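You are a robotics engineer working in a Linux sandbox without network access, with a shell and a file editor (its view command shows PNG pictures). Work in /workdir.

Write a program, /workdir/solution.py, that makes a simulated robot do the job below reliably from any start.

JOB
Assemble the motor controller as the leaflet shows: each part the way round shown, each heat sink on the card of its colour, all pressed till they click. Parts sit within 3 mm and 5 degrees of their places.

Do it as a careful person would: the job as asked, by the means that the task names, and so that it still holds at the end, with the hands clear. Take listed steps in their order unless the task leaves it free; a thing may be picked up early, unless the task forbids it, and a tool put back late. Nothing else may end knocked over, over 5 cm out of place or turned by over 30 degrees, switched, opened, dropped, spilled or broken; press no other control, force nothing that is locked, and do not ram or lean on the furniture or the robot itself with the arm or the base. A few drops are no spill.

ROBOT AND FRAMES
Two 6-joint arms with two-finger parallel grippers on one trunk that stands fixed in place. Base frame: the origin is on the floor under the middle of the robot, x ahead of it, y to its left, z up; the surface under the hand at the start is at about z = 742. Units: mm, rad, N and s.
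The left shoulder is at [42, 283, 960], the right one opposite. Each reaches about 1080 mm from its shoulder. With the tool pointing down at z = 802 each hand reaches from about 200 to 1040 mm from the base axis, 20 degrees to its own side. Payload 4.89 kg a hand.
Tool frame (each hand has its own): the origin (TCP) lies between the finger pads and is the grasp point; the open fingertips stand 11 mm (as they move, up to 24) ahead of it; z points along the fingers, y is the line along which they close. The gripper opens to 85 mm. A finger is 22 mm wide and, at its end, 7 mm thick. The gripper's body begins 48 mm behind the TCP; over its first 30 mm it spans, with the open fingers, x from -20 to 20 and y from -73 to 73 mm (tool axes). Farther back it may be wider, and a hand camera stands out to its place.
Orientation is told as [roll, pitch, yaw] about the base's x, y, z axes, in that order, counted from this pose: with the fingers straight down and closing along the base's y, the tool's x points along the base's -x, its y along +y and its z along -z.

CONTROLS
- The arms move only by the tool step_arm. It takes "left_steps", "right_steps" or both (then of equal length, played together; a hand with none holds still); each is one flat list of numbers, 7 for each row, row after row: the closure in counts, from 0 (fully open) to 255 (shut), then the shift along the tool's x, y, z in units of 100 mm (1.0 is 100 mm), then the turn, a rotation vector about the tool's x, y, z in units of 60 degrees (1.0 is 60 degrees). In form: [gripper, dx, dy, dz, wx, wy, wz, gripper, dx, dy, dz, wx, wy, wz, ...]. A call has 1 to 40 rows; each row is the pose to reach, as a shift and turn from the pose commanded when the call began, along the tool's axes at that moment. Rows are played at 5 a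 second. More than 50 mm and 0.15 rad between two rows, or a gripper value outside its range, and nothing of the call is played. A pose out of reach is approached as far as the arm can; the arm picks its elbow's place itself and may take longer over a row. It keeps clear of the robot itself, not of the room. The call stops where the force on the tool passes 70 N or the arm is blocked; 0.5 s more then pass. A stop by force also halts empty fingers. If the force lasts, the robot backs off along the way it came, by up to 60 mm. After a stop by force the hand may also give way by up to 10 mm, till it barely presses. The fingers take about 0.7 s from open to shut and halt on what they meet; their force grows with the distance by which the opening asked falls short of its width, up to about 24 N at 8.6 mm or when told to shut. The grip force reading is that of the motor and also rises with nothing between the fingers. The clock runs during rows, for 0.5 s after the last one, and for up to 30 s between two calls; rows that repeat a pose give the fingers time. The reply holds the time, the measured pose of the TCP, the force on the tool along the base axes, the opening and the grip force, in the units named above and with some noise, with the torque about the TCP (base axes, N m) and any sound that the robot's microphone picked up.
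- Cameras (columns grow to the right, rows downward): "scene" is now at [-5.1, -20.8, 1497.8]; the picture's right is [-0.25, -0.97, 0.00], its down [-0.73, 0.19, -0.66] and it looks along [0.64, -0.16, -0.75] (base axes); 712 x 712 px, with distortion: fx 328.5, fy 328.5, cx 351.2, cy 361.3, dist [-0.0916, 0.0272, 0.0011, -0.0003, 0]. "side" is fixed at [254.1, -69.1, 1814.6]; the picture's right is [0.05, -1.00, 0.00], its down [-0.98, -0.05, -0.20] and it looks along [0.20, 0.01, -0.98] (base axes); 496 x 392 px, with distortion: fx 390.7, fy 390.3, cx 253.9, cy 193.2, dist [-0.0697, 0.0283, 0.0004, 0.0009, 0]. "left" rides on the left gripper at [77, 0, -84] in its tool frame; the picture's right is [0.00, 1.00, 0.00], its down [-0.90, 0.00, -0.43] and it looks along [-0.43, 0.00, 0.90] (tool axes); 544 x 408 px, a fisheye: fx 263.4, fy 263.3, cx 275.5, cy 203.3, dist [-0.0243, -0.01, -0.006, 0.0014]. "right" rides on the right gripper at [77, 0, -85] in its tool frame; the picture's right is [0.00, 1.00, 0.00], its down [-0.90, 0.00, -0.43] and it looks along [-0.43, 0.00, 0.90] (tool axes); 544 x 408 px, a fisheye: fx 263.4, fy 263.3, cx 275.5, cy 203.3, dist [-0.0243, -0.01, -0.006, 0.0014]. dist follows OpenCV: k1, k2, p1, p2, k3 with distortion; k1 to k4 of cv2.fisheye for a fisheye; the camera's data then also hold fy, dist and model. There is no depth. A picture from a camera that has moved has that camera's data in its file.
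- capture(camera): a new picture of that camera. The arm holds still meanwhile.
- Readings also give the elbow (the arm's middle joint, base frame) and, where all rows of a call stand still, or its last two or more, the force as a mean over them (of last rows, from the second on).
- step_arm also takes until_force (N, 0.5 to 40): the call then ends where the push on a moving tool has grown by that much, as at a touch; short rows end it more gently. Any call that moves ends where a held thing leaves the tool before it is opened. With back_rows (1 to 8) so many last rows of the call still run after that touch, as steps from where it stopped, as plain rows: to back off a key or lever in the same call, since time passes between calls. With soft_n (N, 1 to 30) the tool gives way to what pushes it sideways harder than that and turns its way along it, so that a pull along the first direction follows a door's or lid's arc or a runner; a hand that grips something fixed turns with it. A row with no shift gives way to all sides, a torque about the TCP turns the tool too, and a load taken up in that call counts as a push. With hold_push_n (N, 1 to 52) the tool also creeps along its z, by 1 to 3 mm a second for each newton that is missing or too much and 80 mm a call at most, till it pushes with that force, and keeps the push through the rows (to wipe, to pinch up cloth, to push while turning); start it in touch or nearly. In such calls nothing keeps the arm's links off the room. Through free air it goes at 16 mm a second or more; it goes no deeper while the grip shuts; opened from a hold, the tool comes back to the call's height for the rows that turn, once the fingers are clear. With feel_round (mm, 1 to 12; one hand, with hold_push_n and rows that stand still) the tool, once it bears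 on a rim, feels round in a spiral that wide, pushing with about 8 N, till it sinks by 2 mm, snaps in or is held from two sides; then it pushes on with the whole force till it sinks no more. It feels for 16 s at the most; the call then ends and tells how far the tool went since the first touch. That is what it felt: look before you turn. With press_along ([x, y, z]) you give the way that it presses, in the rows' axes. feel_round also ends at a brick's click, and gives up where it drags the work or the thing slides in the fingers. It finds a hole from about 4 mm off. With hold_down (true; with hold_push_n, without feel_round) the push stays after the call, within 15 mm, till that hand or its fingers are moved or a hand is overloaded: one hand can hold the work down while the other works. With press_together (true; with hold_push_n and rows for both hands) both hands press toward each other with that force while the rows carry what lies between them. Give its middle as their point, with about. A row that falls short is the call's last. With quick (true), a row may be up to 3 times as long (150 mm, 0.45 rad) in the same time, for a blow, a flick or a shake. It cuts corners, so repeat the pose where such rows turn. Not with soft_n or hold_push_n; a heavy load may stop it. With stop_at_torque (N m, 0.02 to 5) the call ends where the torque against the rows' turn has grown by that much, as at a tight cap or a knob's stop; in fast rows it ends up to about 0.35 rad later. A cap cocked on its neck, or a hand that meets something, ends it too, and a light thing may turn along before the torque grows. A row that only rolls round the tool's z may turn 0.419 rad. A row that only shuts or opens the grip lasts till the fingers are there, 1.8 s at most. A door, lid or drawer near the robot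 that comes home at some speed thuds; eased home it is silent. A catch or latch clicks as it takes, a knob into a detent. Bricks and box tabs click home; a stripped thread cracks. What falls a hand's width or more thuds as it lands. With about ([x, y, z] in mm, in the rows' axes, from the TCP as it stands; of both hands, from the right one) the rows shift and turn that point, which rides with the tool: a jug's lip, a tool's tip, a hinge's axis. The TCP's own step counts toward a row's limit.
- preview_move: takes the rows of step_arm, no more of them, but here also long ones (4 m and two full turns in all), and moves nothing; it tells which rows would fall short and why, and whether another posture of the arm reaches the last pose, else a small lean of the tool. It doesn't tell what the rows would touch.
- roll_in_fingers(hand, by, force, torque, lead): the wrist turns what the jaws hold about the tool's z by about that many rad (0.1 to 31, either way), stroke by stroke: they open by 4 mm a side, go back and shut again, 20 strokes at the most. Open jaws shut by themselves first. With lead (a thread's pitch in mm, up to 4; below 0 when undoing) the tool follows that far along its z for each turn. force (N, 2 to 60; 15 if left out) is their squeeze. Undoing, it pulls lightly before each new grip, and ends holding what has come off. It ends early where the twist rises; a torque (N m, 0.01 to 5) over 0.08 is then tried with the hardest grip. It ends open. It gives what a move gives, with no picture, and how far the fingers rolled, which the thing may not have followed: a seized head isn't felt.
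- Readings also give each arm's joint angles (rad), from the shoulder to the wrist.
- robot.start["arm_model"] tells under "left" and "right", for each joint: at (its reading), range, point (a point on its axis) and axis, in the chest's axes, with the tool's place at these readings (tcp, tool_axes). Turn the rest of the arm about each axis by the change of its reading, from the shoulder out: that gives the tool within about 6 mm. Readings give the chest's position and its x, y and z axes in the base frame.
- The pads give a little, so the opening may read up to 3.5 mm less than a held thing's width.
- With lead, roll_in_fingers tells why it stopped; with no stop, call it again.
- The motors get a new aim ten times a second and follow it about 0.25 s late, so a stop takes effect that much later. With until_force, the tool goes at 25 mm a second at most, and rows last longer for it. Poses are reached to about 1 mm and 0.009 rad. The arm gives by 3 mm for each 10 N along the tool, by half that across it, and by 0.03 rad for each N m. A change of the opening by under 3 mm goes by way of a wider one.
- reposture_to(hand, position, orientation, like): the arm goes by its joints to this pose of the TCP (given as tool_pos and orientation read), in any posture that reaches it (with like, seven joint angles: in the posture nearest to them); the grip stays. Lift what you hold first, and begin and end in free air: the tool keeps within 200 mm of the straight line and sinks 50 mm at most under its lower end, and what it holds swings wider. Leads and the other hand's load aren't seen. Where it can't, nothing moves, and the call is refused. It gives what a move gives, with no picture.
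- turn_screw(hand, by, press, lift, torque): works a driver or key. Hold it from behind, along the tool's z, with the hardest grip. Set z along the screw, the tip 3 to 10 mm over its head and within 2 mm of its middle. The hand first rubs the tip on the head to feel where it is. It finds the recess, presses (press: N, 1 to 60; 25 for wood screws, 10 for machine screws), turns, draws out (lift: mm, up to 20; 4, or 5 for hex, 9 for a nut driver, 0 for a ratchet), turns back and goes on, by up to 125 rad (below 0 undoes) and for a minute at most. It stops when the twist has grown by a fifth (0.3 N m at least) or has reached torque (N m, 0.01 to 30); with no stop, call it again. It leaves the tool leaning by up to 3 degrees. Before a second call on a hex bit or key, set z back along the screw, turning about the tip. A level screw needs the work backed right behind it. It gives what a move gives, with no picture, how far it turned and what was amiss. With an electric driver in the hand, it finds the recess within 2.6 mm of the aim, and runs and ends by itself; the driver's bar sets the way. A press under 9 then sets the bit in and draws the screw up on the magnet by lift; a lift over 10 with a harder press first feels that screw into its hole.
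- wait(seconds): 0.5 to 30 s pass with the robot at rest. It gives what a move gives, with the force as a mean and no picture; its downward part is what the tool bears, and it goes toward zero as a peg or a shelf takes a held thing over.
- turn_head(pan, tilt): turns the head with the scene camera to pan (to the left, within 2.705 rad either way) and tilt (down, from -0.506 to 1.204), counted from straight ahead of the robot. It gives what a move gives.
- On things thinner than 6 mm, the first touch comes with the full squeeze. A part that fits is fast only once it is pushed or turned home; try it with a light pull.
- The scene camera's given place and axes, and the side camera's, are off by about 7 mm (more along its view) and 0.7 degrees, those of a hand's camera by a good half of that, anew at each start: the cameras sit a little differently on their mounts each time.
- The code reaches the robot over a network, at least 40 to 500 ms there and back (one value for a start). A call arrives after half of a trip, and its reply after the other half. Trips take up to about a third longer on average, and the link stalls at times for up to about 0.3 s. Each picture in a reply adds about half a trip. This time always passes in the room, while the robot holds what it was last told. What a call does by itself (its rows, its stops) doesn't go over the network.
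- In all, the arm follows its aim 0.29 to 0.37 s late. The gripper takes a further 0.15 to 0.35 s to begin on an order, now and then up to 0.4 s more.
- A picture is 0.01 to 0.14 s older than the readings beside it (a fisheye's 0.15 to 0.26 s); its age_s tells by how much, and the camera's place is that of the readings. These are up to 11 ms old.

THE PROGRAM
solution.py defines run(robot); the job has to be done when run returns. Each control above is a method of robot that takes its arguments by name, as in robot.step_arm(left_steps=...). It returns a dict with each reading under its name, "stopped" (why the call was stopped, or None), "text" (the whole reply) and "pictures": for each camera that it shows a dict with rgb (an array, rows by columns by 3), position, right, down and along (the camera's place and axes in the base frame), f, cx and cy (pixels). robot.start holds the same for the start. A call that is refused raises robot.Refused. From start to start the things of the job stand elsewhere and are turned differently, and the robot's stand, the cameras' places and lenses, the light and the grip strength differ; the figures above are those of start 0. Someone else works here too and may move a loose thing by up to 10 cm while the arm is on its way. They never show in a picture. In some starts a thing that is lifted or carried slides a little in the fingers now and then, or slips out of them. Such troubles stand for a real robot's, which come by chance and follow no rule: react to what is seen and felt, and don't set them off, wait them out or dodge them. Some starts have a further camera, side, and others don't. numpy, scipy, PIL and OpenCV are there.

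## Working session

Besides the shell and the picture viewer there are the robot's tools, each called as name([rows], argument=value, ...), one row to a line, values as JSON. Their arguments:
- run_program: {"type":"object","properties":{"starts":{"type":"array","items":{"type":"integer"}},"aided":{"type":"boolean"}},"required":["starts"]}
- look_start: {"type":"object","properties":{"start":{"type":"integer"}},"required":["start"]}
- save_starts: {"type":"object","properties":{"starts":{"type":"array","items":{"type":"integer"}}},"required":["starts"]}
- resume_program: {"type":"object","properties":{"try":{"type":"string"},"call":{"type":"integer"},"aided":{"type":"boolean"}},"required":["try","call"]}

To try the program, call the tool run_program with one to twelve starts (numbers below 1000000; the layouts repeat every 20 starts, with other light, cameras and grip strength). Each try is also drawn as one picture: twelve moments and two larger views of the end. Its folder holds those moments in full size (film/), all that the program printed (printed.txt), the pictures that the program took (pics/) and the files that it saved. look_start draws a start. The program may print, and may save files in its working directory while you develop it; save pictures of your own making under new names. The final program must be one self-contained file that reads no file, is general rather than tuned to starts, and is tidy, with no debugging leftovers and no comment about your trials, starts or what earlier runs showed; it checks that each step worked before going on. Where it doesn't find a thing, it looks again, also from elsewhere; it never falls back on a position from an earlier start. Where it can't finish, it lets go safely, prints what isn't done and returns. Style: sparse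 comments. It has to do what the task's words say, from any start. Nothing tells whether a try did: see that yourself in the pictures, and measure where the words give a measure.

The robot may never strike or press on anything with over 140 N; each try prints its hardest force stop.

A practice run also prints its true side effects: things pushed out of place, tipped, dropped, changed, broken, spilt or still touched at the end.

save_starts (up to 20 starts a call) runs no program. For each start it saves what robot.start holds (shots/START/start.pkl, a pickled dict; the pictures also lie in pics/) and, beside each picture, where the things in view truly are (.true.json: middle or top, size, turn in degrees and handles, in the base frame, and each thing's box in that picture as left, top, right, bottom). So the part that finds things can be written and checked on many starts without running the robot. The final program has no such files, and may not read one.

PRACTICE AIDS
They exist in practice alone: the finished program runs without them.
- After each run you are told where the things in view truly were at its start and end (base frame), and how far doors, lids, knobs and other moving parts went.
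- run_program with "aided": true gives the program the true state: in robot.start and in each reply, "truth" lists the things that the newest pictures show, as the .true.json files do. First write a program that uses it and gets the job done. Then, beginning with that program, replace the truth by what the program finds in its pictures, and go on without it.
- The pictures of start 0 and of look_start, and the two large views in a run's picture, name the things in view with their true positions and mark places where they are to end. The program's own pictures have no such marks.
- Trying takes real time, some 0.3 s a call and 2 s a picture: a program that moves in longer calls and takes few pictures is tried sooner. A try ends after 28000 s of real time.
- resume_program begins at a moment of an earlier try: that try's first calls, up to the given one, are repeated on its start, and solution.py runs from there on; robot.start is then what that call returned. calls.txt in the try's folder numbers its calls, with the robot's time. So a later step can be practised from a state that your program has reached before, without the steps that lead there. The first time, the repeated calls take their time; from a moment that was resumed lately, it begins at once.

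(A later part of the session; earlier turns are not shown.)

```bash
cd /workdir && cat src/a_geom.py src/b_models.py
```

```text
import contextlib
import functools
import itertools

import cv2
import numpy as np
from scipy.spatial import ConvexHull
from scipy.spatial.transform import Rotation

UP = np.array([0.0, 0.0, 1.0])
TOOL_DOWN = np.diag([-1.0, 1.0, -1.0])
PAINTS = {
    "table": (128, 168, 192), "dark": (42, 45, 48), "white": (225, 228, 225), "steel": (180, 188, 188),
    "mirror": (160, 195, 215), "print": (165, 172, 178), "gold": (190, 165, 90), "red": (165, 38, 36),
    "purple": (92, 48, 140), "blue": (33, 68, 145), "green": (70, 180, 95), "orange": (230, 128, 48),
    "yellow": (222, 196, 45), "teal": (28, 138, 142), "board": (50, 125, 75), "pink": (240, 160, 190),
}
PAINT = {name: i for i, name in enumerate(PAINTS)}
COLOURS = np.array(list(PAINTS.values()), np.float32)


def frame(turn=np.eye(3), place=(0, 0, 0)):
    T = np.eye(4)
    T[:3, :3] = turn
    T[:3, 3] = place
    return T


def shift(x=0.0, y=0.0, z=0.0):
    return frame(place=(x, y, z))


def spin(axis, degrees):
    return frame(Rotation.from_euler(axis, degrees, degrees=True).as_matrix())


def twist(x):
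    return frame(Rotation.from_rotvec(x[3:6]).as_matrix(), x[:3])


def inv(T):
    return frame(T[:3, :3].T, -T[:3, :3].T @ T[:3, 3])


def apply(T, points):
    return np.asarray(points, float) @ T[:3, :3].T + T[:3, 3]


def unit(v):
    return v / (np.linalg.norm(v, axis=-1, keepdims=True) + 1e-12)


def rotvec(T):
    return Rotation.from_matrix(T[:3, :3]).as_rotvec()


def angle(T):
    return np.degrees(np.linalg.norm(rotvec(T)))


def heading(T):
    return np.degrees(np.arctan2(T[1, 0], T[0, 0]))


def wrap(degrees):
    return (degrees + 180) % 360 - 180


def tool(place, yaw=0.0, pitch=0.0):
    return shift(*place) @ spin("z", yaw) @ spin("y", pitch) @ frame(TOOL_DOWN)


class Picture:
    """A camera picture with its lens model and its pose in the base frame."""

    def __init__(self, data, pose=None):
        self.rgb = np.asarray(data["rgb"], np.float32)
        self.focal = np.array([data["f"], data.get("fy", data["f"])])
        self.centre = np.array([data["cx"], data["cy"]])
        self.dist = np.append(np.asarray(data.get("dist", []), float), np.zeros(5))[:5]
        self.fisheye = data.get("model") == "fisheye"
        axes = np.array([data["right"], data["down"], data["along"]], float).T
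        self.pose = frame(Rotation.from_matrix(axes).as_matrix(), data["position"]) if pose is None else pose
        self.blinds, self.backdrops = [], []

    @property
    def eye(self):
        return self.pose[:3, 3]

    def lens(self, q):
        k = self.dist
        if self.fisheye:
            r = np.hypot(q[..., 0], q[..., 1]) + 1e-9
            a = np.arctan2(r, q[..., 2])
            s = a * a
            xy = q[..., :2] * (a * (1 + s * (k[0] + s * (k[1] + s * (k[2] + s * k[3])))) / r)[..., None]
        else:
            xy = np.clip(q[..., :2] / np.maximum(q[..., 2:], 1e-3), -2, 2)
            s = (xy ** 2).sum(-1)
            xy = xy * (1 + s * (k[0] + s * (k[1] + s * k[4])))[..., None]
        return xy * self.focal + self.centre

    def project(self, points):
        return self.lens(apply(inv(self.pose), points))

    def inside(self, uv, margin=3):
        h, w = self.rgb.shape[:2]
        ok = (uv[..., 0] > margin) & (uv[..., 0] < w - margin) & (uv[..., 1] > margin) & (uv[..., 1] < h - margin)
        if self.fisheye:
            ok &= np.linalg.norm(uv - self.centre, axis=-1) < 0.97 * self.focal[0]
        return ok

    def sees(self, points, against_table=False):
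        """Which points lie in the picture and are not hidden; if asked, with no backdrop behind them either."""
        flat = np.reshape(points, (-1, 3))
        ok = self.inside(self.project(flat))
        for things, limit in ((self.blinds, 1), (self.backdrops, 1e3 if against_table else 1)):
            for shape, pose in things:
                back = inv(pose)
                eye = apply(back, self.eye)
                ok[ok] = shape.cast(eye, apply(back, flat[ok]) - eye)[0] > limit
        return ok.reshape(np.shape(points)[:-1])

    def sample(self, uv):
        uv = uv.astype(np.float32)
        return cv2.remap(self.rgb, uv[..., 0], uv[..., 1], cv2.INTER_CUBIC, borderMode=cv2.BORDER_REPLICATE)


def box(size, z, paint, at=(0, 0), bevel=0.0, drum=False, sharp=True):
    """A block (or an upright drum) of a shape; z is its foot and top."""
    return ((*at, (z[0] + z[1]) / 2), (size[0] / 2, size[1] / 2, (z[1] - z[0]) / 2), PAINT[paint], bevel, drum, sharp)


class Shape:
    """A solid made of blocks and drums, with points along its edges."""

    def __init__(self, pieces, spacing=1.5):
        self.pieces = pieces
        self.mid, self.half, self.paint, self.bevel, self.drum, self.sharp = map(np.array, zip(*pieces))
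        self.low, self.high = (self.mid - self.half).min(0), (self.mid + self.half).max(0)
        self.centre, self.size = (self.low + self.high) / 2, self.high - self.low
        self.radius = np.linalg.norm(self.size) / 2
        signs = np.array([[x, y, z] for x in (-1, 1) for y in (-1, 1) for z in (-1, 1)])
        self.corners = (self.mid[:, None] + self.half[:, None] * signs).reshape(-1, 3)
        rows = [row for i in np.flatnonzero(self.sharp) for row in self._edges(i, spacing)]
        if rows:
            self.point, self.along, self.face1, self.face2, self.owner, self.crease = map(np.array, zip(*rows))

    def _edges(self, i, spacing):
        mid, half, eye = self.mid[i], self.half[i], np.eye(3)

        def stations(h):
            n = int((2 * h - 1.0) / spacing + 0.6)
            return (np.arange(n) - (n - 1) / 2) * spacing

        if self.drum[i]:
            n = max(8, int(2 * np.pi * half[0] / spacing))
            for a in np.arange(n) * 2 * np.pi / n:
                out, before, after = (np.array([np.cos(b), np.sin(b), 0]) for b in (a, a - np.pi / n, a + np.pi / n))
                for s in (-1, 1):
                    yield mid + out * half[0] + s * UP * half[2], np.cross(UP, out), out, s * UP, i, True
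                for t in stations(half[2]):
                    yield mid + out * half[0] + t * UP, UP, before, after, i, False
            return
        for a, b, c in ((0, 1, 2), (1, 2, 0), (2, 0, 1)):
            for sb in (-1, 1):
                for sc in (-1, 1) if half[2] > 0.1 or a == 1 else (1,) if a == 0 else ():
                    if half[2] <= 0.1 and a == 1 and sb < 0:
                        continue
                    for t in stations(half[a]):
                        place = mid + eye[a] * t + eye[b] * half[b] * sb + eye[c] * half[c] * sc
                        yield place, eye[a], eye[b] * sb, eye[c] * sc, i, True

    def cast(self, eye, rays):
        """First hit of each ray: its length in rays (inf for none), the piece and the face's axis."""
        rays = np.where(np.abs(rays) < 1e-6, 1e-6, rays).astype(np.float32)
        step = 1 / rays.T
        best = np.full(len(rays), np.inf, np.float32)
        piece = np.full(len(rays), -1)
        axis = np.zeros(len(rays), int)
        for i, (mid, half) in enumerate(zip((self.mid - eye).astype(np.float32), self.half.astype(np.float32))):
            middle, spread = mid[:, None] * step, half[:, None] * np.abs(step)
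            if self.drum[i]:
                flat = (rays[:, :2] ** 2).sum(1)
                middle[:2] = rays[:, :2] @ mid[:2] / flat
                room = half[0] ** 2 - (rays[:, 0] * mid[1] - rays[:, 1] * mid[0]) ** 2 / flat
                spread[:2] = np.sign(room) * np.sqrt(np.abs(room) / flat)
            enter = middle - spread
            near = enter.max(0)
            hit = np.flatnonzero((near < (middle + spread).min(0)) & (near < best) & (near > 0))
            best[hit], piece[hit], axis[hit] = near[hit], i, enter[:, hit].argmax(0)
        return best, piece, axis

    def shade(self, piece, axis, pose, ground):
        light = 0.58 + 0.42 * np.abs(pose[2, :3])
        return np.where((piece >= 0)[:, None], COLOURS[self.paint[piece]] * light[axis][:, None], ground)

    def outline(self, picture, pose, ground=None):
        """The edge points that the picture should show, their directions and the colour step across them."""
        eye = apply(inv(pose), picture.eye)
        sight = unit(self.point - eye)
        front1, front2 = (sight * self.face1).sum(1) < 0, (sight * self.face2).sum(1) < 0
        keep = np.flatnonzero((front1 != front2) | (front1 & self.crease))
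        point, along, sight, rim = self.point[keep], self.along[keep], sight[keep], (front1 != front2)[keep]
        out = self.face1[keep] + self.face2[keep]
        across = unit(np.cross(sight, along))
        flip = np.where((across * out).sum(1) < 0, -1, 1)[:, None]
        across, along = across * flip, along * flip
        point = point + self.bevel[self.owner[keep]][:, None] * (np.where(rim[:, None], across, unit(out)) - out)
        gap = 0.3 + 0.4 * self.bevel[self.owner[keep]][:, None]
        reach = np.linalg.norm(point - eye, axis=1)
        (t1, piece1, axis1), (t2, piece2, axis2) = (self.cast(eye, point + s * gap * across - eye) for s in (-1, 1))
        back = np.full(3, np.nan) if ground is None else ground
        step = self.shade(piece2, axis2, pose, back) - self.shade(piece1, axis1, pose, back)
        ok = (piece1 == self.owner[keep]) & ((1 - np.minimum(t1, t2)) * reach < 2.5)
        ok &= ~(np.abs(step).max(1) < 12) & (np.abs((sight * along).sum(1)) < 0.9)
        ok &= picture.sees(apply(pose, point))
        return point[ok], along[ok], across[ok], step[ok]


def find_edges(picture, shape, pose, reach, ground=None):
    """Search across each edge of the shape; gives model points, picture points, normals and weights."""
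    point, along, across, step = shape.outline(picture, pose, ground)
    if len(point) < 4:
        return point, np.zeros((len(point), 2)), np.zeros((len(point), 2)), np.zeros(len(point))
    uv = picture.project(apply(pose, point))
    tangent = unit(picture.project(apply(pose, point + 0.1 * along)) - uv)
    normal = tangent[:, ::-1] * [1, -1]
    normal *= np.sign(((picture.project(apply(pose, point + 0.1 * across)) - uv) * normal).sum(1))[:, None]
    offsets = np.arange(-2 * reach - 4, 2 * reach + 5) / 2
    line = uv[:, None] + offsets[:, None] * normal[:, None]
    profile = sum(picture.sample(line + t * tangent[:, None]) for t in (-1, 0, 1)) / 3
    slope = (profile[:, 3:-1] - profile[:, 1:-3]) / 2 + (profile[:, 4:] - profile[:, :-4]) / 4
    contrast = np.linalg.norm(slope, axis=2)
    known = np.nan_to_num(np.linalg.norm(step, axis=1)) > 70
    agree = (slope * unit(np.nan_to_num(step))[:, None]).sum(2) / (contrast + 1e-6)
    contrast = contrast * np.where(known[:, None], np.clip(0.5 + agree, 0.05, 1), 1)
    left, middle, right = contrast[:, :-2], contrast[:, 1:-1], contrast[:, 2:]
    offsets = offsets[3:-3]
    merit = np.where((middle >= left) & (middle > right), np.sqrt(middle), 0) * np.exp(-(offsets / (1.3 * reach)) ** 2)
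    pick = np.arange(len(point)), merit.argmax(1)
    left, middle, right = left[pick], middle[pick], right[pick]
    found = offsets[pick[1]] + 0.25 * np.clip((right - left) / (2 * middle - left - right + 1e-6), -1, 1)
    weight = np.where(merit[pick] > 0, np.clip((middle - 4) / 25, 0, 1), 0)
    return point, uv + found[:, None] * normal, normal, weight


def solve(misfit, x, sigma, scale, rounds=4):
    """Robust Gauss-Newton; misfit gives residuals and weights, sigma is the prior spread about zero."""
    x, sigma = np.array(x, float), np.asarray(sigma, float)
    steps = np.minimum(sigma, 1) * 1e-3
    for _ in range(rounds):
        r, weight = misfit(x)
        J = np.stack([(misfit(x + d)[0] - r) / h for d, h in zip(np.diag(steps), steps)], 1)
        weight = weight / (1 + (r / scale) ** 2) ** 2
        x -= np.linalg.solve(J.T @ (J * weight[:, None]) + np.diag(sigma ** -2.0), J.T @ (weight * r) + x / sigma ** 2)
    return x


def edge_gaps(picture, pose, edges):
    point, uv, normal, _ = edges
    return ((picture.project(apply(pose, point)) - uv) * normal).sum(1)


def refine(pictures, shape, pose, sigma, axes=np.eye(4), reaches=(4, 3, 2, 1.5), ground=None, start=None):
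    """Fit a shape's pose to edges. It may shift and turn about its middle, along the given axes, by about sigma."""
    pivot = frame(axes[:3, :3], apply(pose, shape.centre))
    local = inv(pivot) @ pose
    x = np.zeros(6) if start is None else np.array(start, float)
    sigma = np.maximum(sigma, 1e-4)

    def placed(x):
        return pivot @ twist(x) @ local

    def misfit(x):
        return np.concatenate([edge_gaps(p, placed(x), e) for p, e in zip(pictures, edges)]), weight

    for reach in reaches:
        edges = [find_edges(p, shape, placed(x), reach, ground) for p in pictures]
        weight = np.concatenate([e[3] for e in edges])
        if weight.sum() < 4:
            return placed(x), 0.0
        x = solve(misfit, x, sigma, 0.6 * reach, 3)
    return placed(x), float(np.mean(np.minimum(2 * weight, 1) * (np.abs(misfit(x)[0]) < 0.8)))


TABLE_Z = 742.0
BOARD_HEIGHT = 21.6
CARD_COLOURS = ("red", "purple", "blue")


def mark(size, z, paint, at):
    return box(size, (z, z + 0.1), paint, at, sharp=False)


def board_shape():
    pieces = [box((240, 150), (-1.6, 0), "board"), box((18.3, 13.3), (0, 9), "orange", (76, 58))]
    for u, paint in zip((-90, -42, 6), CARD_COLOURS):
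        pieces += [box((24.3, 13.3), (0, 9), "green", (u, 58)), box((24.2, 13.8), (0, 0.1), paint, (u, 11.8)),
                   box((24.9, 8.9), (0, 8.5), "dark", (u, 28)), box((16.9, 8.9), (0, 8.5), "dark", (u, -4))]
    pieces += [box((24.3, 18.3), (0, 9), "white", (54, v)) for v in (20, -16, -52)]
    for v, paint in ((20, "red"), (-12, "yellow")):
        pieces += [box((24, 9), (0, 9), "dark", (98, v)), box((16.3, 6.8), (0, 0.1), paint, (98, v - 8.4))]
    pieces += [box((42, 3.9), (0, 8.5), "dark", (-88, -49 + s * 7.62)) for s in (-1, 1)]
    pieces += [box((13.9, 4.9), (0, 8.5), "dark", (-34, -38.5)), box((23.9, 4.9), (0, 8.5), "dark", (-34, -59.5))]
    for at in ((12, -50), (98, -48)):
        pieces += [box((12.2, 12.2), (0, 6.9), "steel", at), box((6, 6), (6.9, 17), "steel", at, drum=True, sharp=False)]
    pieces += [box((8, 8), (0, 12), "dark", at, drum=True, sharp=False) for at in ((37, 59), (51, 59), (104, 51))]
    return Shape(pieces, 2.5)


def terminal(paint, width, poles, pitch):
    holes = [box((3, 4), (21, 21.1), "dark", ((i - (poles - 1) / 2) * pitch, 0)) for i in range(poles)]
    return [box((width, 13), (8, 21), paint, bevel=0.8), box((width - 2, 9), (0, 8), paint, bevel=0.3), *holes]


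def card(paint):
    pieces = [box((34, 44), (8.5, 10.1), paint), box((32.6, 17.4), (10.1, 13), "dark", bevel=0.3),
              box((21, 5), (0, 8.5), "dark", (0, 16)), box((13, 5), (0, 8.5), "dark", (0, -16)),
              box((7.4, 7.4), (10.1, 13.5), "yellow", (8, -17), bevel=0.4), mark((3.5, 3.5), 13.5, "white", (8, -17)),
              mark((19, 5.5), 13, "print", (0, 0)), mark((30, 2), 10.1, "white", (0, -11)),
              mark((4, 6), 10.1, "white", (-11, -17))]
    for u in (-9, 9):
        pieces += [box((6, 6), (10.1, 15.9), "dark", (u, 17.8), drum=True),
                   box((4.6, 4.6), (15.9, 16), "steel", (u, 17.8), drum=True)]
    return pieces


def heat_sink(paint):
    return [box((30, 20), (3, 5.2), paint), *(box((30, 1.3), (0, 3), paint, (0, s * 9.35)) for s in (-1, 1)),
            *(box((1.2, 20), (5.2, 16), paint, ((i - 3.5) * 4.11, 0)) for i in range(8))]


def relay():
    return [box((22, 16), (8, 28), "dark", bevel=1), *(box((1.1, 10), (0, 8), "gold", (u, 0)) for u in (-7, 7)),
            mark((16.5, 3.4), 28, "print", (0, 2.5)), mark((10, 3.4), 28, "print", (0, -2.7))]


def fuse(paint):
    return [box((18.5, 3.8), (6.4, 17.3), paint, bevel=0.4), box((19, 5), (17.3, 19), paint, bevel=0.3),
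            *(box((5, 0.7), (0, 6.4), "steel", (u, 0)) for u in (-4.7, 4.7))]


def processor():
    pieces = [box((45, 18), (8.5, 10.1), "teal"), box((8.7, 7.8), (10.1, 14), "steel", (-19.1, 0), bevel=0.6),
              box((3.2, 5.2), (10.1, 11.8), "white", (14.2, 0)),
              box((8, 8), (10.1, 11), "dark", (2, 0), drum=True, sharp=False)]
    for v in (-7.62, 7.62):
        pieces += [box((38.4, 2.5), (6, 8.5), "dark", (0, v)), box((37, 0.7), (0, 6), "gold", (0, v), sharp=False)]
    return pieces


def display():
    return [box((28, 28), (8.5, 9.9), "white"), box((26.5, 19.3), (9.9, 12), "dark", (0, -2)),
            box((12, 2.2), (9.9, 10.8), "orange", (0, -12.7)),
            box((10, 2.4), (0, 8.5), "dark", (0, 10.5)), box((20, 2.4), (0, 8.5), "dark", (0, -10.5))]


def knob():
    return [box((18, 18), (0.2, 15.8), "mirror", drum=True), box((18, 18), (15.8, 16), "steel", drum=True),
            box((18, 18), (0, 0.2), "steel", drum=True), box((6, 6), (-0.1, 0), "dark", drum=True)]


class Kind:
    """A sort of part. Its first piece is what the pads hold, unless hold gives other heights."""

    def __init__(self, name, pieces, paint, turns, axes=(0, 1), hold=None, depth=8.0):
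        self.name, self.paint, self.turns, self.axes, self.depth = name, paint, turns, axes, depth
        self.shape = Shape(pieces, 1.0)
        self.hold_low, self.hold_high = self.shape.mid[0] - self.shape.half[0], self.shape.mid[0] + self.shape.half[0]
        if hold:
            self.hold_low[2], self.hold_high[2] = hold
        self.round = bool(self.shape.drum[0])
        self.block = Shape([box(self.shape.size, (0, self.shape.high[2]), paint, self.shape.centre[:2], sharp=False)])
        self.top = (self.shape.mid + self.shape.half)[(np.abs(self.shape.mid) < self.shape.half + 6)[:, :2].all(1), 2].max()
        volume = self.shape.half.prod(1)
        self.weight_centre = volume @ self.shape.mid / volume.sum()
        self.rests, self.skin = self._rests(), self._skin()

    def _skin(self):
        """Points spread evenly over its outside, from its middle, with their normals and paints."""
        shape, skin = self.shape, []
        cell = np.sqrt((shape.size * np.roll(shape.size, 1)).sum() / 200)
        steps = [(np.arange(n) + 0.5 - n / 2) * size / n for size in shape.size for n in [int(size / cell + 1)]]
        for normal in np.vstack([np.eye(3), -np.eye(3)]):
            targets = np.stack(np.meshgrid(*(s if n == 0 else [0] for s, n in zip(steps, normal))), -1).reshape(-1, 3)
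            rays = targets - 500 * normal
            far, piece, _ = shape.cast(shape.centre + 500 * normal, rays)
            skin += [(500 * normal + t * ray, normal, shape.paint[i]) for t, ray, i in zip(far, rays, piece) if i >= 0]
        points, normals, paints = zip(*skin)
        return np.float32(points), np.float32(normals), np.array(paints)

    def _rests(self):
        """The ways in which it can lie on the table, each with its middle over the origin; upright first."""
        shape, rests = self.shape, []
        for plane in sorted(ConvexHull(shape.corners).equations, key=lambda e: e[2]):
            down = plane[:3]
            on = shape.corners[np.abs(shape.corners @ down + plane[3]) < 0.25]
            turn = frame(Rotation.align_vectors([-UP], [down])[0].as_matrix())
            foot = apply(turn, on - self.weight_centre)[:, :2].astype(np.float32)
            twins = [apply(spin("z", a), down) for a in self.turns]
            if any(r[2, :3] @ d < -0.99 for r in rests for d in twins):
                continue
            if cv2.pointPolygonTest(cv2.convexHull(foot), (0, 0), True) > 0.7:
                middle = apply(turn, shape.centre)
                rests.append(shift(-middle[0], -middle[1], -plane[3]) @ turn)
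        return rests

    def tipped(self, upright):
        """Poses on one of its edges from which it drops back to stand upright."""
        for axis in "xy":
            for degrees in (-48, -38, -28, 28, 38, 48):
                pose = upright @ spin(axis, degrees)
                corners = apply(pose, self.shape.corners)
                edge = corners[corners[:, 2].argmin()]
                if (edge - apply(pose, self.weight_centre))[:2] @ unit(pose[:2, 2]) > 2:
                    yield shift(0, 0, upright[2, 3] - edge[2]) @ pose


HALF_TURNS, ALL_TURNS = (0, 180), tuple(range(0, 360, 30))
BOARD = board_shape()
BASE = Shape([box((241, 151), (-2, -0.1), "board", sharp=False),
              box((260.4, 166.4), (-BOARD_HEIGHT, 6 - BOARD_HEIGHT), "steel", sharp=False)])
KINDS = {kind.name: kind for kind in [
    Kind("green terminal", terminal("green", 22, 4, 5), "green", HALF_TURNS),
    Kind("orange terminal", terminal("orange", 16, 2, 7), "orange", HALF_TURNS),
    *(Kind(c + " card", card(c), c, (0,)) for c in CARD_COLOURS),
    *(Kind(c + " heat sink", heat_sink(c), c, HALF_TURNS, axes=(1,), hold=(3, 16), depth=3.0) for c in CARD_COLOURS),
    Kind("relay", relay(), "dark", (0,)),
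    *(Kind(c + " fuse", fuse(c), c, HALF_TURNS, hold=(6.4, 19), depth=6.4) for c in ("red", "yellow")),
    Kind("display", display(), "dark", (0,)),
    Kind("processor", processor(), "teal", (0,), axes=(1, 0), depth=6.0),
    Kind("knob", knob(), "steel", ALL_TURNS, axes=(1,), depth=10.0),
]}

# The leaflet's steps in order: each part and where its foot ends up in the board's frame.
STEPS = [
    *(("green terminal", (u, 58, 1)) for u in (-90, -42, 6)), ("orange terminal", (76, 58, 1)),
    *((c + " card", (u, 12, 0.5)) for c, u in zip(CARD_COLOURS, (-90, -42, 6))),
    *((c + " heat sink", (u, 12, 10.5)) for c, u in zip(CARD_COLOURS, (-90, -42, 6))),
    *(("relay", (54, v, 1)) for v in (20, -16, -52)),
    ("red fuse", (98, 20, 2.6)), ("yellow fuse", (98, -12, 2.6)),
    ("display", (-34, -49, 0.5)), ("processor", (-88, -49, 2.5)),
    ("knob", (12, -50, 7)), ("knob", (98, -48, 7)),
]


def fingertip(width):
    """How far the fingertips stand ahead of the TCP."""
    return float(np.interp(width, (0, 18.4, 32.4, 45.5, 64.9, 85.1), (24.2, 24.3, 23.3, 21.7, 17.7, 10.9)))


def gripper_shape(width):
    """What the gripper hides from its own camera, in the tool frame."""
    tip, half = fingertip(width), width / 2
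    pieces = [box((50, 110), (-130, -44), "dark", sharp=False)]
    for s in (-1, 1):
        pieces += [box((23, 8.2), (tip - 38, tip + 0.3), "dark", (0, s * (half + 3.7)), sharp=False),
                   box((17, 7), (tip - 38, tip - 5), "dark", (0, s * (half + 10.5)), sharp=False),
                   box((40, 34), (-60, tip - 35), "dark", (0, s * (half + 16)), sharp=False),
                   box((34, 40), (-100, tip - 46), "dark", (0, s * (half + 36)), sharp=False)]
    return Shape(pieces)


@functools.lru_cache(16)
def gripper_points(width, play):
    """Points and radii that enclose the gripper while each finger moves out by play, in the tool frame."""
    tip, half = fingertip(width), width / 2
    pad = [(x, s) for x, s in ((0, 0), (3, 0), (6, 0), (8.5, 0.7), (10.3, 2.5), *((11, s) for s in range(5, 40, 4)))]
    finger = [(x, half + y, tip - s, 0) for x, s in pad for y in (0.5, 4 + play / 2, 7.5 + play)]
    finger += [(x, half + play + np.interp(s, (5.5, 10, 48), (8.5, 12.5, 33)), tip - s, 0)
               for x in (0, 4, 7.5) for s in (5.5, 8, 10, 13, 17, 21, 26, 31, 37)]
    finger += [(x, y, z, 5) for z, span in ((tip - 44, half + play + 27), (-42, half + play + 36), (-58, 62), (-78, 66))
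               for x in (0, 15) for y in np.linspace(span, half if z > -50 else 0, 4)]
    points = {(sx * x, sy * y, z, r) for x, y, z, r in finger for sx in (-1, 1) for sy in (-1, 1)}
    points |= {(46 * np.cos(a), 46 * np.sin(a), z, 8) for a in np.arange(18) * np.pi / 9 for z in (-87, -105, -130)}
    points |= {(80, 0, -90, 25), (55, 0, -100, 20)}
    points = np.array(sorted(points))
    return points[:, :3], points[:, 3]
```

```bash
cd /workdir && cat src/c_see.py src/d_arm.py
```

```text
FAMILIES = (("table",), ("dark", "steel"), ("red",), ("orange", "yellow"), ("green", "teal"), ("blue",), ("purple",))


def chroma(rgb):
    rgb = np.log(np.maximum(rgb, 0) + 10)
    return np.stack([rgb[..., 0] - rgb[..., 1], rgb[..., 2] - rgb[..., 1]], -1)


def family(rgb):
    """Sort colours into FAMILIES by their hue."""
    index, paints = zip(*((i, PAINT[name]) for i, names in enumerate(FAMILIES[2:], 2) for name in names))
    tint = chroma(rgb)
    found = np.take(index, (tint @ unit(chroma(COLOURS[list(paints)])).T).argmax(-1))
    found[np.linalg.norm(tint - 0.4 * chroma(COLOURS[0]), axis=-1) < 0.27] = 1
    return found * ((np.linalg.norm(tint - chroma(COLOURS[0]), axis=-1) > 0.115) | (rgb[..., 1] < 65))


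def hue(rgb):
    return np.log(rgb[..., [0, 2]].clip(1) / rgb[..., 1:2].clip(1))


def table_hue(picture):
    """The hue that the table has in this camera, from a picture that shows it from high up."""
    grid = level_grid((380, -520), (880, 800), TABLE_Z, 6.0)
    rgb = picture.sample(picture.project(grid))[picture.sees(grid)]
    return np.median(hue(rgb[rgb[:, 2] <= max(248, np.percentile(rgb[:, 2], 30))]), 0) if len(rgb) else hue(COLOURS[0])


def balance(picture, middle):
    """Scale the colours so that the table, whose hue is about middle, has its usual colour."""
    rgb = picture.rgb[::4, ::4].reshape(-1, 3)
    rgb, green = rgb[rgb.min(1) > 30], COLOURS[0, 1]
    for width in (0.12, 0.07):
        near = rgb[np.linalg.norm(hue(rgb) - middle, axis=1) < width]
        if (near[:, 2] < 248).sum() > 200:
            middle, green = np.median(hue(near[near[:, 2] < 248]), 0), np.clip(np.percentile(near[:, 1], 60), 120, 215)
    rgb = picture.rgb * np.float32(COLOURS[0] / (green * np.exp([middle[0], 0, middle[1]])))
    # Where blue is burnt out, take it from the other two as on the way from white to the table's colour.
    guess = rgb[..., 1] * np.exp(-0.49 * hue(rgb)[..., 0].clip(-0.3, 0))
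    rgb[..., 2] = np.where(picture.rgb[..., 2] > 248, np.maximum(rgb[..., 2], guess), rgb[..., 2])
    picture.rgb = rgb
    return picture


class Patch:
    """A square view of a picture, aimed at a point, in which shapes can be tried against the bare table."""

    def __init__(self, picture, middle, radius, reach, cells=26):
        self.eye, self.middle = picture.eye, np.array(middle, float)
        sight = unit(self.middle - self.eye)
        right = unit(np.cross(picture.pose[:3, 1], sight))
        pixel = np.linalg.norm(self.middle - self.eye) / picture.focal[0]
        self.cell = max(0.9 * pixel, radius / cells)
        self.pad = int(reach / self.cell) + 1
        n = int((radius + 5) / self.cell) + 2 + self.pad
        steps = np.arange(-n, n + 1) * self.cell
        self.points = self.middle + steps[:, None, None] * np.cross(sight, right) + steps[None, :, None] * right
        self.inner = np.s_[self.pad:-self.pad, self.pad:-self.pad]
        self.seen, self.plain = picture.sees(self.points), picture.sees(self.points, True)
        rgb = picture.sample(picture.project(self.points))
        self.bare = self.plain & (family(rgb) == 0)
        self.ground = np.median(rgb[self.bare], 0) if self.bare.sum() > 30 else COLOURS[0]
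        self.blur = np.hypot(0.9 * pixel / self.cell, 0.8)
        self.deshadow = np.eye(3) - 0.6 * np.outer(unit(self.ground), unit(self.ground))
        self.gap = self.filtered((rgb - self.ground) * self.seen[..., None], 0.8)

    def filtered(self, image, blur):
        return cv2.GaussianBlur(np.float32(image @ self.deshadow), (0, 0), blur)

    def draw(self, shape, pose, points):
        """How the shape should differ from the table, how light and glare would change that, and its mask."""
        back = inv(pose)
        _, piece, axis = shape.cast(apply(back, self.eye), (points - self.eye).reshape(-1, 3) @ back[:3, :3].T)
        inside = (piece >= 0)[:, None]
        colour = shape.shade(piece, axis, pose, 0)
        level = inside * np.abs(pose[2, axis])[:, None] * np.ones(3)
        layers = colour - inside * self.ground, 0.3 * colour, 50 * level
        return [self.filtered(layer.reshape(points.shape), self.blur) for layer in layers], inside.reshape(points.shape[:2])

    @staticmethod
    def explained(match, gram):
        """The squared difference that the layers explain, given their products with the picture and each other."""
        rest = match[..., 1:] - gram[0, 1:]
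        stiff = gram[1:, 1:] + 0.01 * gram[0, 0] * np.eye(2)
        x = np.clip(rest @ np.linalg.inv(stiff + 1e-3), (-1.3, -0.1), (1.6, 3))
        return 2 * match[..., 0] - gram[0, 0] + (2 * x * rest - (x @ stiff) * x).sum(-1)

    def slide(self, shape, pose, crisp=False):
        """The shape's best score over all level shifts, and the shifted pose; crisp leaves out soft shadows."""
        gap, *layers = self.gap, *self.draw(shape, pose, self.points[self.inner])[0]
        if crisp:
            gap, *layers = (image - cv2.GaussianBlur(image, (0, 0), 3) for image in (gap, *layers))
        flat, gap = np.reshape(layers, (3, -1)), gap * self.plain[..., None]
        score = self.explained(np.stack([cv2.matchTemplate(gap, t, cv2.TM_CCORR) for t in layers], -1), flat @ flat.T)
        row, column = np.unravel_index(score.argmax(), score.shape)
        half = (len(self.points) - len(score)) // 2
        ray = self.points[row + half, column + half] - self.eye
        moved = self.eye + ray * (self.middle[2] - self.eye[2]) / ray[2] - self.middle
        return score.max() * self.cell ** 2, shift(*moved) @ pose

    def judge(self, shape, pose):
        """The shape's score, how well it accounts for all that is in and round it, and the share of it seen."""
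        layers, inside = self.draw(shape, pose, self.points)
        away = cv2.distanceTransform(np.uint8(~inside), cv2.DIST_L2, 3)
        near = (away < 2 + 3 / self.cell) & self.plain
        ring = near & (away > 2)
        used = (near | (inside & self.seen)) & ~(ring & self.bare)
        flat, gap = np.array([t[used].ravel() for t in layers]), self.gap[used].ravel()
        score = self.explained(flat @ gap, flat @ flat.T)
        fit = score / (gap @ gap + 1) - 0.4 * max(0.85 - self.bare[ring].sum() / (ring.sum() + 1), 0)
        return score * self.cell ** 2, fit, self.seen[inside].sum() / (inside.sum() + 1)


class Sighting:
    """A part as one picture shows it."""

    def __init__(self, kind, pose, picture, patch, edges=0.5):
        self.kind, self.pose, self.eye, self.patch, self.edges = kind, pose, picture.eye, patch, edges
        self.middle = apply(pose, kind.shape.centre)
        self.score, fit, self.share = patch.judge(kind.shape, pose)
        self.fit = min(fit + max(edges - 0.7, 0), 1)
        self.distance = np.linalg.norm(self.middle - picture.eye)

    @property
    def lies_as_usual(self):
        return self.pose[2, :3] @ self.kind.rests[0][2, :3] > 0.95

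    @property
    def certain(self):
        """Whether it was seen well enough to be gripped; round things of the same colour fail by their edges."""
        plain = self.kind.paint in ("dark", "steel", "orange", "yellow")
        return self.distance < 235 and self.fit > 0.6 and self.edges > (0.45 if plain else 0.25)

    def overlaps(self, other):
        return np.linalg.norm(self.middle - other.middle) < 0.55 * (self.kind.shape.radius + other.kind.shape.radius)

    def sharpened(self, picture):
        """The same part, fitted to the picture's edges; it may also be half a turn round."""
        shape, trials = self.kind.shape, []
        for turn in (0,) if 180 in self.kind.turns and self.pose[2, 2] > 0.99 else (0, 180):
            pose = shift(*self.middle) @ spin("z", turn) @ shift(*-self.middle) @ self.pose
            sigma = (2, 2, 0.1, 0.003, 0.003, 0.1)
            pose, edges = refine([picture], shape, pose, sigma, reaches=(3, 2, 1.5), ground=self.patch.ground)
            trials.append(Sighting(self.kind, pose, picture, self.patch, edges))
        return max(trials, key=lambda s: s.score)

    def seen_again(self, picture, reach):
        patch = Patch(picture, self.middle, self.kind.shape.radius, reach)
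        return Sighting(self.kind, patch.slide(self.kind.shape, self.pose)[1], picture, patch)

    def followed(self, picture):
        """The same part in a closer picture; where glare spoils its colours, the edges vouch for it."""
        new = self.seen_again(picture, 3)
        new = new.sharpened(picture) if new.distance < 240 else new
        if new.edges > 0.7:
            new.fit, new.score = max(new.fit, 0.65), max(new.score, self.score)
        new.fit *= new.share > 0.75
        return new


def on_level(picture, point, z):
    ray = point - picture.eye
    return picture.eye + ray * (z - picture.eye[2]) / ray[2]


def try_rest(picture, kind, rest, near, floor, step=15):
    """Search turns and shifts of a part that lies in one way near a point."""
    shape = kind.shape
    middle = on_level(picture, near, floor + apply(rest, shape.centre)[2])
    patch = Patch(picture, middle, shape.radius, 8 + 0.4 * shape.radius)
    span = 360 // len(kind.turns) if abs(rest[2, 2]) > 0.99 else 360
    crisp = kind.paint == "dark" and np.linalg.norm(middle - picture.eye) < 260

    def at(yaw):
        return (*patch.slide(shape, shift(middle[0], middle[1], floor) @ spin("z", yaw) @ rest, crisp), yaw)

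    trials = sorted((at(yaw) for yaw in range(0, span, step)), key=lambda t: -t[0])
    trials += [at(t[2] + d * step / 3) for t in trials[:2] for d in (-1, 1)]
    return Sighting(kind, max(trials, key=lambda t: t[0])[1], picture, patch)


def level_grid(low, high, z, cell):
    x, y = np.meshgrid(np.arange(low[0], high[0], cell), np.arange(low[1], high[1], cell), indexing="ij")
    return np.stack([x, y, np.full_like(x, z)], -1)


def spot_board(picture, table):
    """The board's rough pose in a picture, or None."""
    grid = level_grid((100, -900), (1200, 900), table + BOARD_HEIGHT, 6.0)
    green = (family(picture.sample(picture.project(grid))) == family(COLOURS)[PAINT["board"]]) & picture.sees(grid)
    heat = cv2.blur(np.float32(green), (25, 25))
    if heat.max() < 0.3:
        return None
    middle = grid.reshape(-1, 3)[heat.argmax()]
    patch = Patch(picture, middle, BOARD.radius, 70, 40)
    trials = [(*patch.slide(BOARD, shift(*middle) @ spin("z", yaw)), yaw) for yaw in range(0, 360, 10)]
    _, pose, yaw = max(trials, key=lambda t: t[0])
    patch = Patch(picture, pose[:3, 3], BOARD.radius, 20, 60)
    trials = [patch.slide(BOARD, shift(*pose[:3, 3]) @ spin("z", yaw + d)) for d in np.arange(-7.5, 8, 1.5)]
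    pose = max(trials, key=lambda t: t[0])[1]
    return pose if patch.judge(BOARD, pose)[1] > 0.5 else None


def spot_blobs(picture, grid):
    """Coloured spots amid bare table: a point of the level grid, the kinds it could be, and if it stands alone."""
    rgb = picture.sample(picture.project(grid))
    colour, sight = family(rgb), grid - picture.eye
    seen = picture.sees(grid, True) & (np.linalg.norm(sight[..., :2], axis=2) < 1.25 * -sight[..., 2])
    bare, known = (cv2.blur(np.float32(mask), (41, 41)) for mask in (seen & (colour == 0), seen))
    masks = [((colour == 1) & (rgb[..., 1] < 90), ("dark",)), *((colour == i, FAMILIES[i]) for i in range(1, len(FAMILIES)))]
    for mask, paints in masks:
        heat = cv2.GaussianBlur(np.float32(seen & mask), (0, 0), 2.7) * (bare > 0.45 * known)
        _, labels, stats, _ = cv2.connectedComponentsWithStats(np.uint8(heat > 0.25))
        peaks = (heat > 0.3) & (heat == cv2.dilate(heat, np.ones((15, 15), np.uint8)))
        for near, label in zip(grid[peaks], labels[peaks]):
            yield near, [kind for kind in KINDS.values() if kind.paint in paints], stats[label, 2:4].max() < 36


def calibrate(pictures, board, mount, board_sigma):
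    """Fit the board's pose and the camera's place on the hand to pictures of the board; also gives the fit's quality."""
    def placed(x):
        for picture in pictures:
            picture.pose = picture.tool @ mount @ twist(x[6:])
        return board @ twist(x[:6])

    def misfit(x):
        pose = placed(x)
        return np.concatenate([edge_gaps(p, pose, e) for p, e in zip(pictures, edges)]), weight

    x, sigma = np.zeros(12), np.array([*board_sigma, 5, 5, 5, 0.01, 0.01, 0.01])
    edges = []
    for picture in pictures:
        patch = Patch(picture, board[:3, 3], BOARD.radius, 25, 60)
        own = max((patch.slide(BOARD, board @ spin("z", d)) for d in (-2, 0, 2)), key=lambda t: t[0])[1]
        own = refine([picture], BOARD, own, (5, 5, 8, 0.02, 0.02, 0.03), reaches=(6, 5, 4, 3, 2), ground=COLOURS[0])[0]
        edges.append(find_edges(picture, BOARD, own, 2, COLOURS[0]))
    weight = 0.3 * np.concatenate([e[3] for e in edges])
    for scale in (20, 5, 2):
        x = solve(misfit, x, sigma, scale, 2)
    for reach in (3, 2, 1.5):
        pose = placed(x)
        edges = [find_edges(p, BOARD, pose, reach, COLOURS[0]) for p in pictures]
        weight = 0.3 * np.concatenate([e[3] for e in edges])
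        x = solve(misfit, x, sigma, 0.4 * reach, 3)
    quality = weight @ (np.abs(misfit(x)[0]) < 0.6) / (weight.sum() + 1)
    return placed(x), mount @ twist(x[6:]), quality


CAMERA_MOUNT = shift(77, 0, -85) @ spin("y", -25.5) @ spin("z", 90)
PARKING = {"left": tool((400, 430, 1100)), "right": tool((400, -360, 1170))}
OPEN = 85.1


class Trouble(Exception):
    """A step did not go as planned; the caller looks again and tries anew."""


class Ear:
    """Counts the latches that are heard to take and to let go, and notes where the hand was at the last pop."""

    def __init__(self):
        self.snaps, self.latched, self.popped_at = 0, 0, None

    def hear(self, reply, place):
        heard = str(reply.get("heard", ""))
        self.snaps += heard.count("snap")
        self.latched += heard.count("snap") - heard.count("pop")
        if "pop" in heard:
            self.popped_at = place


class Arm:
    """One arm: its readings, the pose last commanded, its kinematics and its camera."""

    def __init__(self, robot, side, ear):
        self.robot, self.side, self.ear = robot, side, ear
        self.read(robot.start)
        self.aim, self.opening = self.pose, self.width
        self.mount, self.calibrated, self.parked, self.girth = CAMERA_MOUNT, False, False, 52
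        self.first_view = robot.start["pictures"][side], self.pose, self.width
        self.hue = table_hue(self.view(*self.first_view))
        model = robot.start["arm_model"][side]
        joint, across = np.array(model["point"], float), np.array(model["axis"][1], float)
        self.base = joint[0] + robot.start["chest position"]
        self.offset = (joint - joint[0]) @ across
        flat = joint - self.offset[:, None] * across
        self.upper, self.fore = np.linalg.norm(flat[3] - flat[1]), np.linalg.norm(flat[4] - flat[3])
        self.link = abs((joint[6] - joint[5]) @ np.array(model["axis"][5], float))
        self.hand = abs((np.array(model["tcp"]) - joint[5]) @ np.array(model["axis"][6], float))
        self.roll_limit, self.neighbour = np.degrees(model["range"][6][1]), np.zeros((1, 3))

    def read(self, reply):
        turn = Rotation.from_euler("xyz", reply[self.side + "_orientation"]).as_matrix()
        self.pose = frame(turn @ TOOL_DOWN, reply[self.side + "_tool_pos"])
        self.width = reply[self.side + "_width"]
        self.stopped = reply.get("stopped")
        self.ear.hear(reply, self.pose[:3, 3])

    def posture(self, poses):
        """For tool poses: the room left to the arm's limits, its yaw free of wraps, and points along its links."""
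        z, x = poses[:, :3, 2], poses[:, :3, 0]
        wrist = poses[:, :3, 3] - self.hand * z
        rel = wrist - self.base
        radius = np.hypot(rel[:, 0], rel[:, 1])
        pan = np.arctan2(rel[:, 1], rel[:, 0]) - np.arcsin(np.clip(self.offset[5] / radius, -1, 1))
        ahead = np.stack([np.cos(pan), np.sin(pan), 0 * pan], 1)
        across = np.cross(UP, ahead)
        link = unit(np.cross(z, across))
        inner = wrist - self.link * link
        outer = inner - (self.offset[5] - self.offset[4]) * across
        far, high = ((outer - self.base) * ahead).sum(1), outer[:, 2] - self.base[2]
        span = np.hypot(far, high)
        bend = np.clip((self.upper ** 2 + span ** 2 - self.fore ** 2) / (2 * self.upper * span), -1, 1)
        rise = np.arctan2(high, far) + np.arccos(bend)
        elbow = self.base + self.upper * (np.cos(rise)[:, None] * ahead + np.sin(rise)[:, None] * UP)
        roll = np.degrees(np.arctan2((np.cross(x, link) * z).sum(1), -(x * link).sum(1)))
        off_trunk = np.maximum(inner[:, 0] - self.base[0] - 205, inner[:, 2] - self.base[2] + 95)
        room = np.min([self.upper + self.fore - 15 - span, span - 170, far - 60, off_trunk,
                       3 * (self.roll_limit - 5 - np.abs(roll)), 600 * (0.9 - np.abs((z * across).sum(1)))], 0)
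        cap = outer - np.sign(self.offset[5]) * 20 * across
        links = [wrist + 100 * z, wrist + 50 * z, wrist, wrist - 20 * z, inner, inner - 20 * link, cap,
                 *(outer + t * (elbow - outer) for t in (0, 0.15, 0.3, 0.5, 0.75, 1))]
        apart = np.linalg.norm(np.stack([poses[:, :3, 3], *links[::2]], 1)[:, :, None] - self.neighbour, axis=3)
        return np.minimum(room, apart.min((1, 2)) - 175), np.degrees(pan) - roll, np.stack(links, 1)

    def keep_clear_of(self, other):
        parked, shoulder = PARKING[other.side], other.base * (1, 0.76, 1) + (60, 0, 0)
        self.neighbour = np.vstack([parked[:3, 3], shoulder, other.posture(parked[None])[2][0, ::2]])

    def path(self, start, end, step=45.0):
        """Poses from start to end; the hand rolls the way that its last joint allows."""
        ends = []
        for pose, near in zip((start, end), self.posture(np.array([start, end]))[1]):
            lean = Rotation.align_vectors([pose[:3, 2]], [-UP])[0]
            yaw = heading(frame(lean.inv().as_matrix() @ pose[:3, :3] @ TOOL_DOWN))
            ends.append(np.concatenate([pose[:3, 3], lean.as_rotvec(), [np.radians(near + wrap(yaw - near))]]))
        change = ends[1] - ends[0]
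        turn = np.hypot(np.linalg.norm(change[3:6]), change[6]) * (1.2 if np.abs(change[3:6]).max() > 0.1 else 1)
        n = int(max(np.linalg.norm(change[:3]) / step, turn / 0.143)) + 1
        rows = ends[0] + change * np.arange(1, n + 1)[:, None] / n
        return [twist(row) @ spin("z", np.degrees(row[6])) @ frame(TOOL_DOWN) for row in rows]

    def play(self, poses, opening=None, **options):
        """Play poses as rows, in as many calls as it takes; gives False if the arm was stopped."""
        self.opening, self.parked = self.opening if opening is None else opening, False
        closure, rows = float(np.clip(3 * (OPEN - self.opening), 0, 255)), []
        for pose in poses[:40]:
            step = inv(self.aim) @ pose
            rows += [closure, *map(float, step[:3, 3] / 100), *map(float, rotvec(step) / np.radians(60))]
        try:
            self.read(self.robot.step_arm(**{self.side + "_steps": rows}, **options))
        except self.robot.Refused as why:
            raise Trouble(f"move refused: {why}")
        drifted = np.linalg.norm(self.pose[:3, 3] - pose[:3, 3]) > 4
        self.aim = self.pose if self.stopped or drifted or "hold_push_n" in options else pose
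        if len(poses) > 40 and not self.stopped:
            return self.play(self.path(self.aim, poses[40]) + poses[41:], **options)
        return not self.stopped

    def move(self, *stops, opening=None, settle=2, step=45.0, **options):
        poses = [self.aim]
        for stop in stops:
            poses += self.path(poses[-1], stop, step)
        return self.play(poses[1:] + poses[-1:] * settle, opening, **options)

    def go(self, *stops, **options):
        """Move through free air; a blocked arm backs off and keeps a wider berth from then on."""
        start = self.aim
        if not self.move(*stops, **options):
            trouble = Trouble(f"stopped on the way: {self.stopped}")
            if "blocked" in self.stopped:
                self.girth += 6
                self.move(*self.path(self.aim, start)[:2])
            raise trouble
        if np.linalg.norm(self.pose[:3, 3] - stops[-1][:3, 3]) > 10 or angle(inv(self.pose) @ stops[-1]) > 5:
            raise Trouble("the arm falls short")

    def reach(self, pose):
        """Go to a pose close by, and take out what the readings show to be left of the way."""
        for _ in range(3):
            self.aim = self.pose
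            self.go(pose)
            if np.abs(self.pose[:3, 3] - pose[:3, 3]).max() < 0.55 and angle(inv(self.pose) @ pose) < 0.6:
                break

    def reposture(self, pose):
        """Go to a pose by the joints, in the posture that the arm had at the start."""
        turn = Rotation.from_matrix(pose[:3, :3] @ TOOL_DOWN).as_euler("xyz")
        try:
            self.read(self.robot.reposture_to(hand=self.side, position=pose[:3, 3].tolist(), orientation=turn.tolist(),
                                              like=list(self.robot.start[self.side + "_joint angles"])))
        except self.robot.Refused as why:
            raise Trouble(f"move refused: {why}")
        self.aim = self.pose

    @property
    def holds(self):
        return self.opening == 0 and self.width > 1

    def grip(self, opening):
        self.play([self.aim] * 3, opening)

    def view(self, data, pose, width):
        picture = Picture(data, pose @ self.mount)
        picture.tool, picture.blinds = pose, [(gripper_shape(width), pose)]
        return picture

    def picture(self):
        reply = self.robot.capture(camera=self.side)
        self.ear.hear(reply, self.pose[:3, 3])
        return balance(self.view(reply["pictures"][self.side], self.pose, self.width), self.hue)
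```

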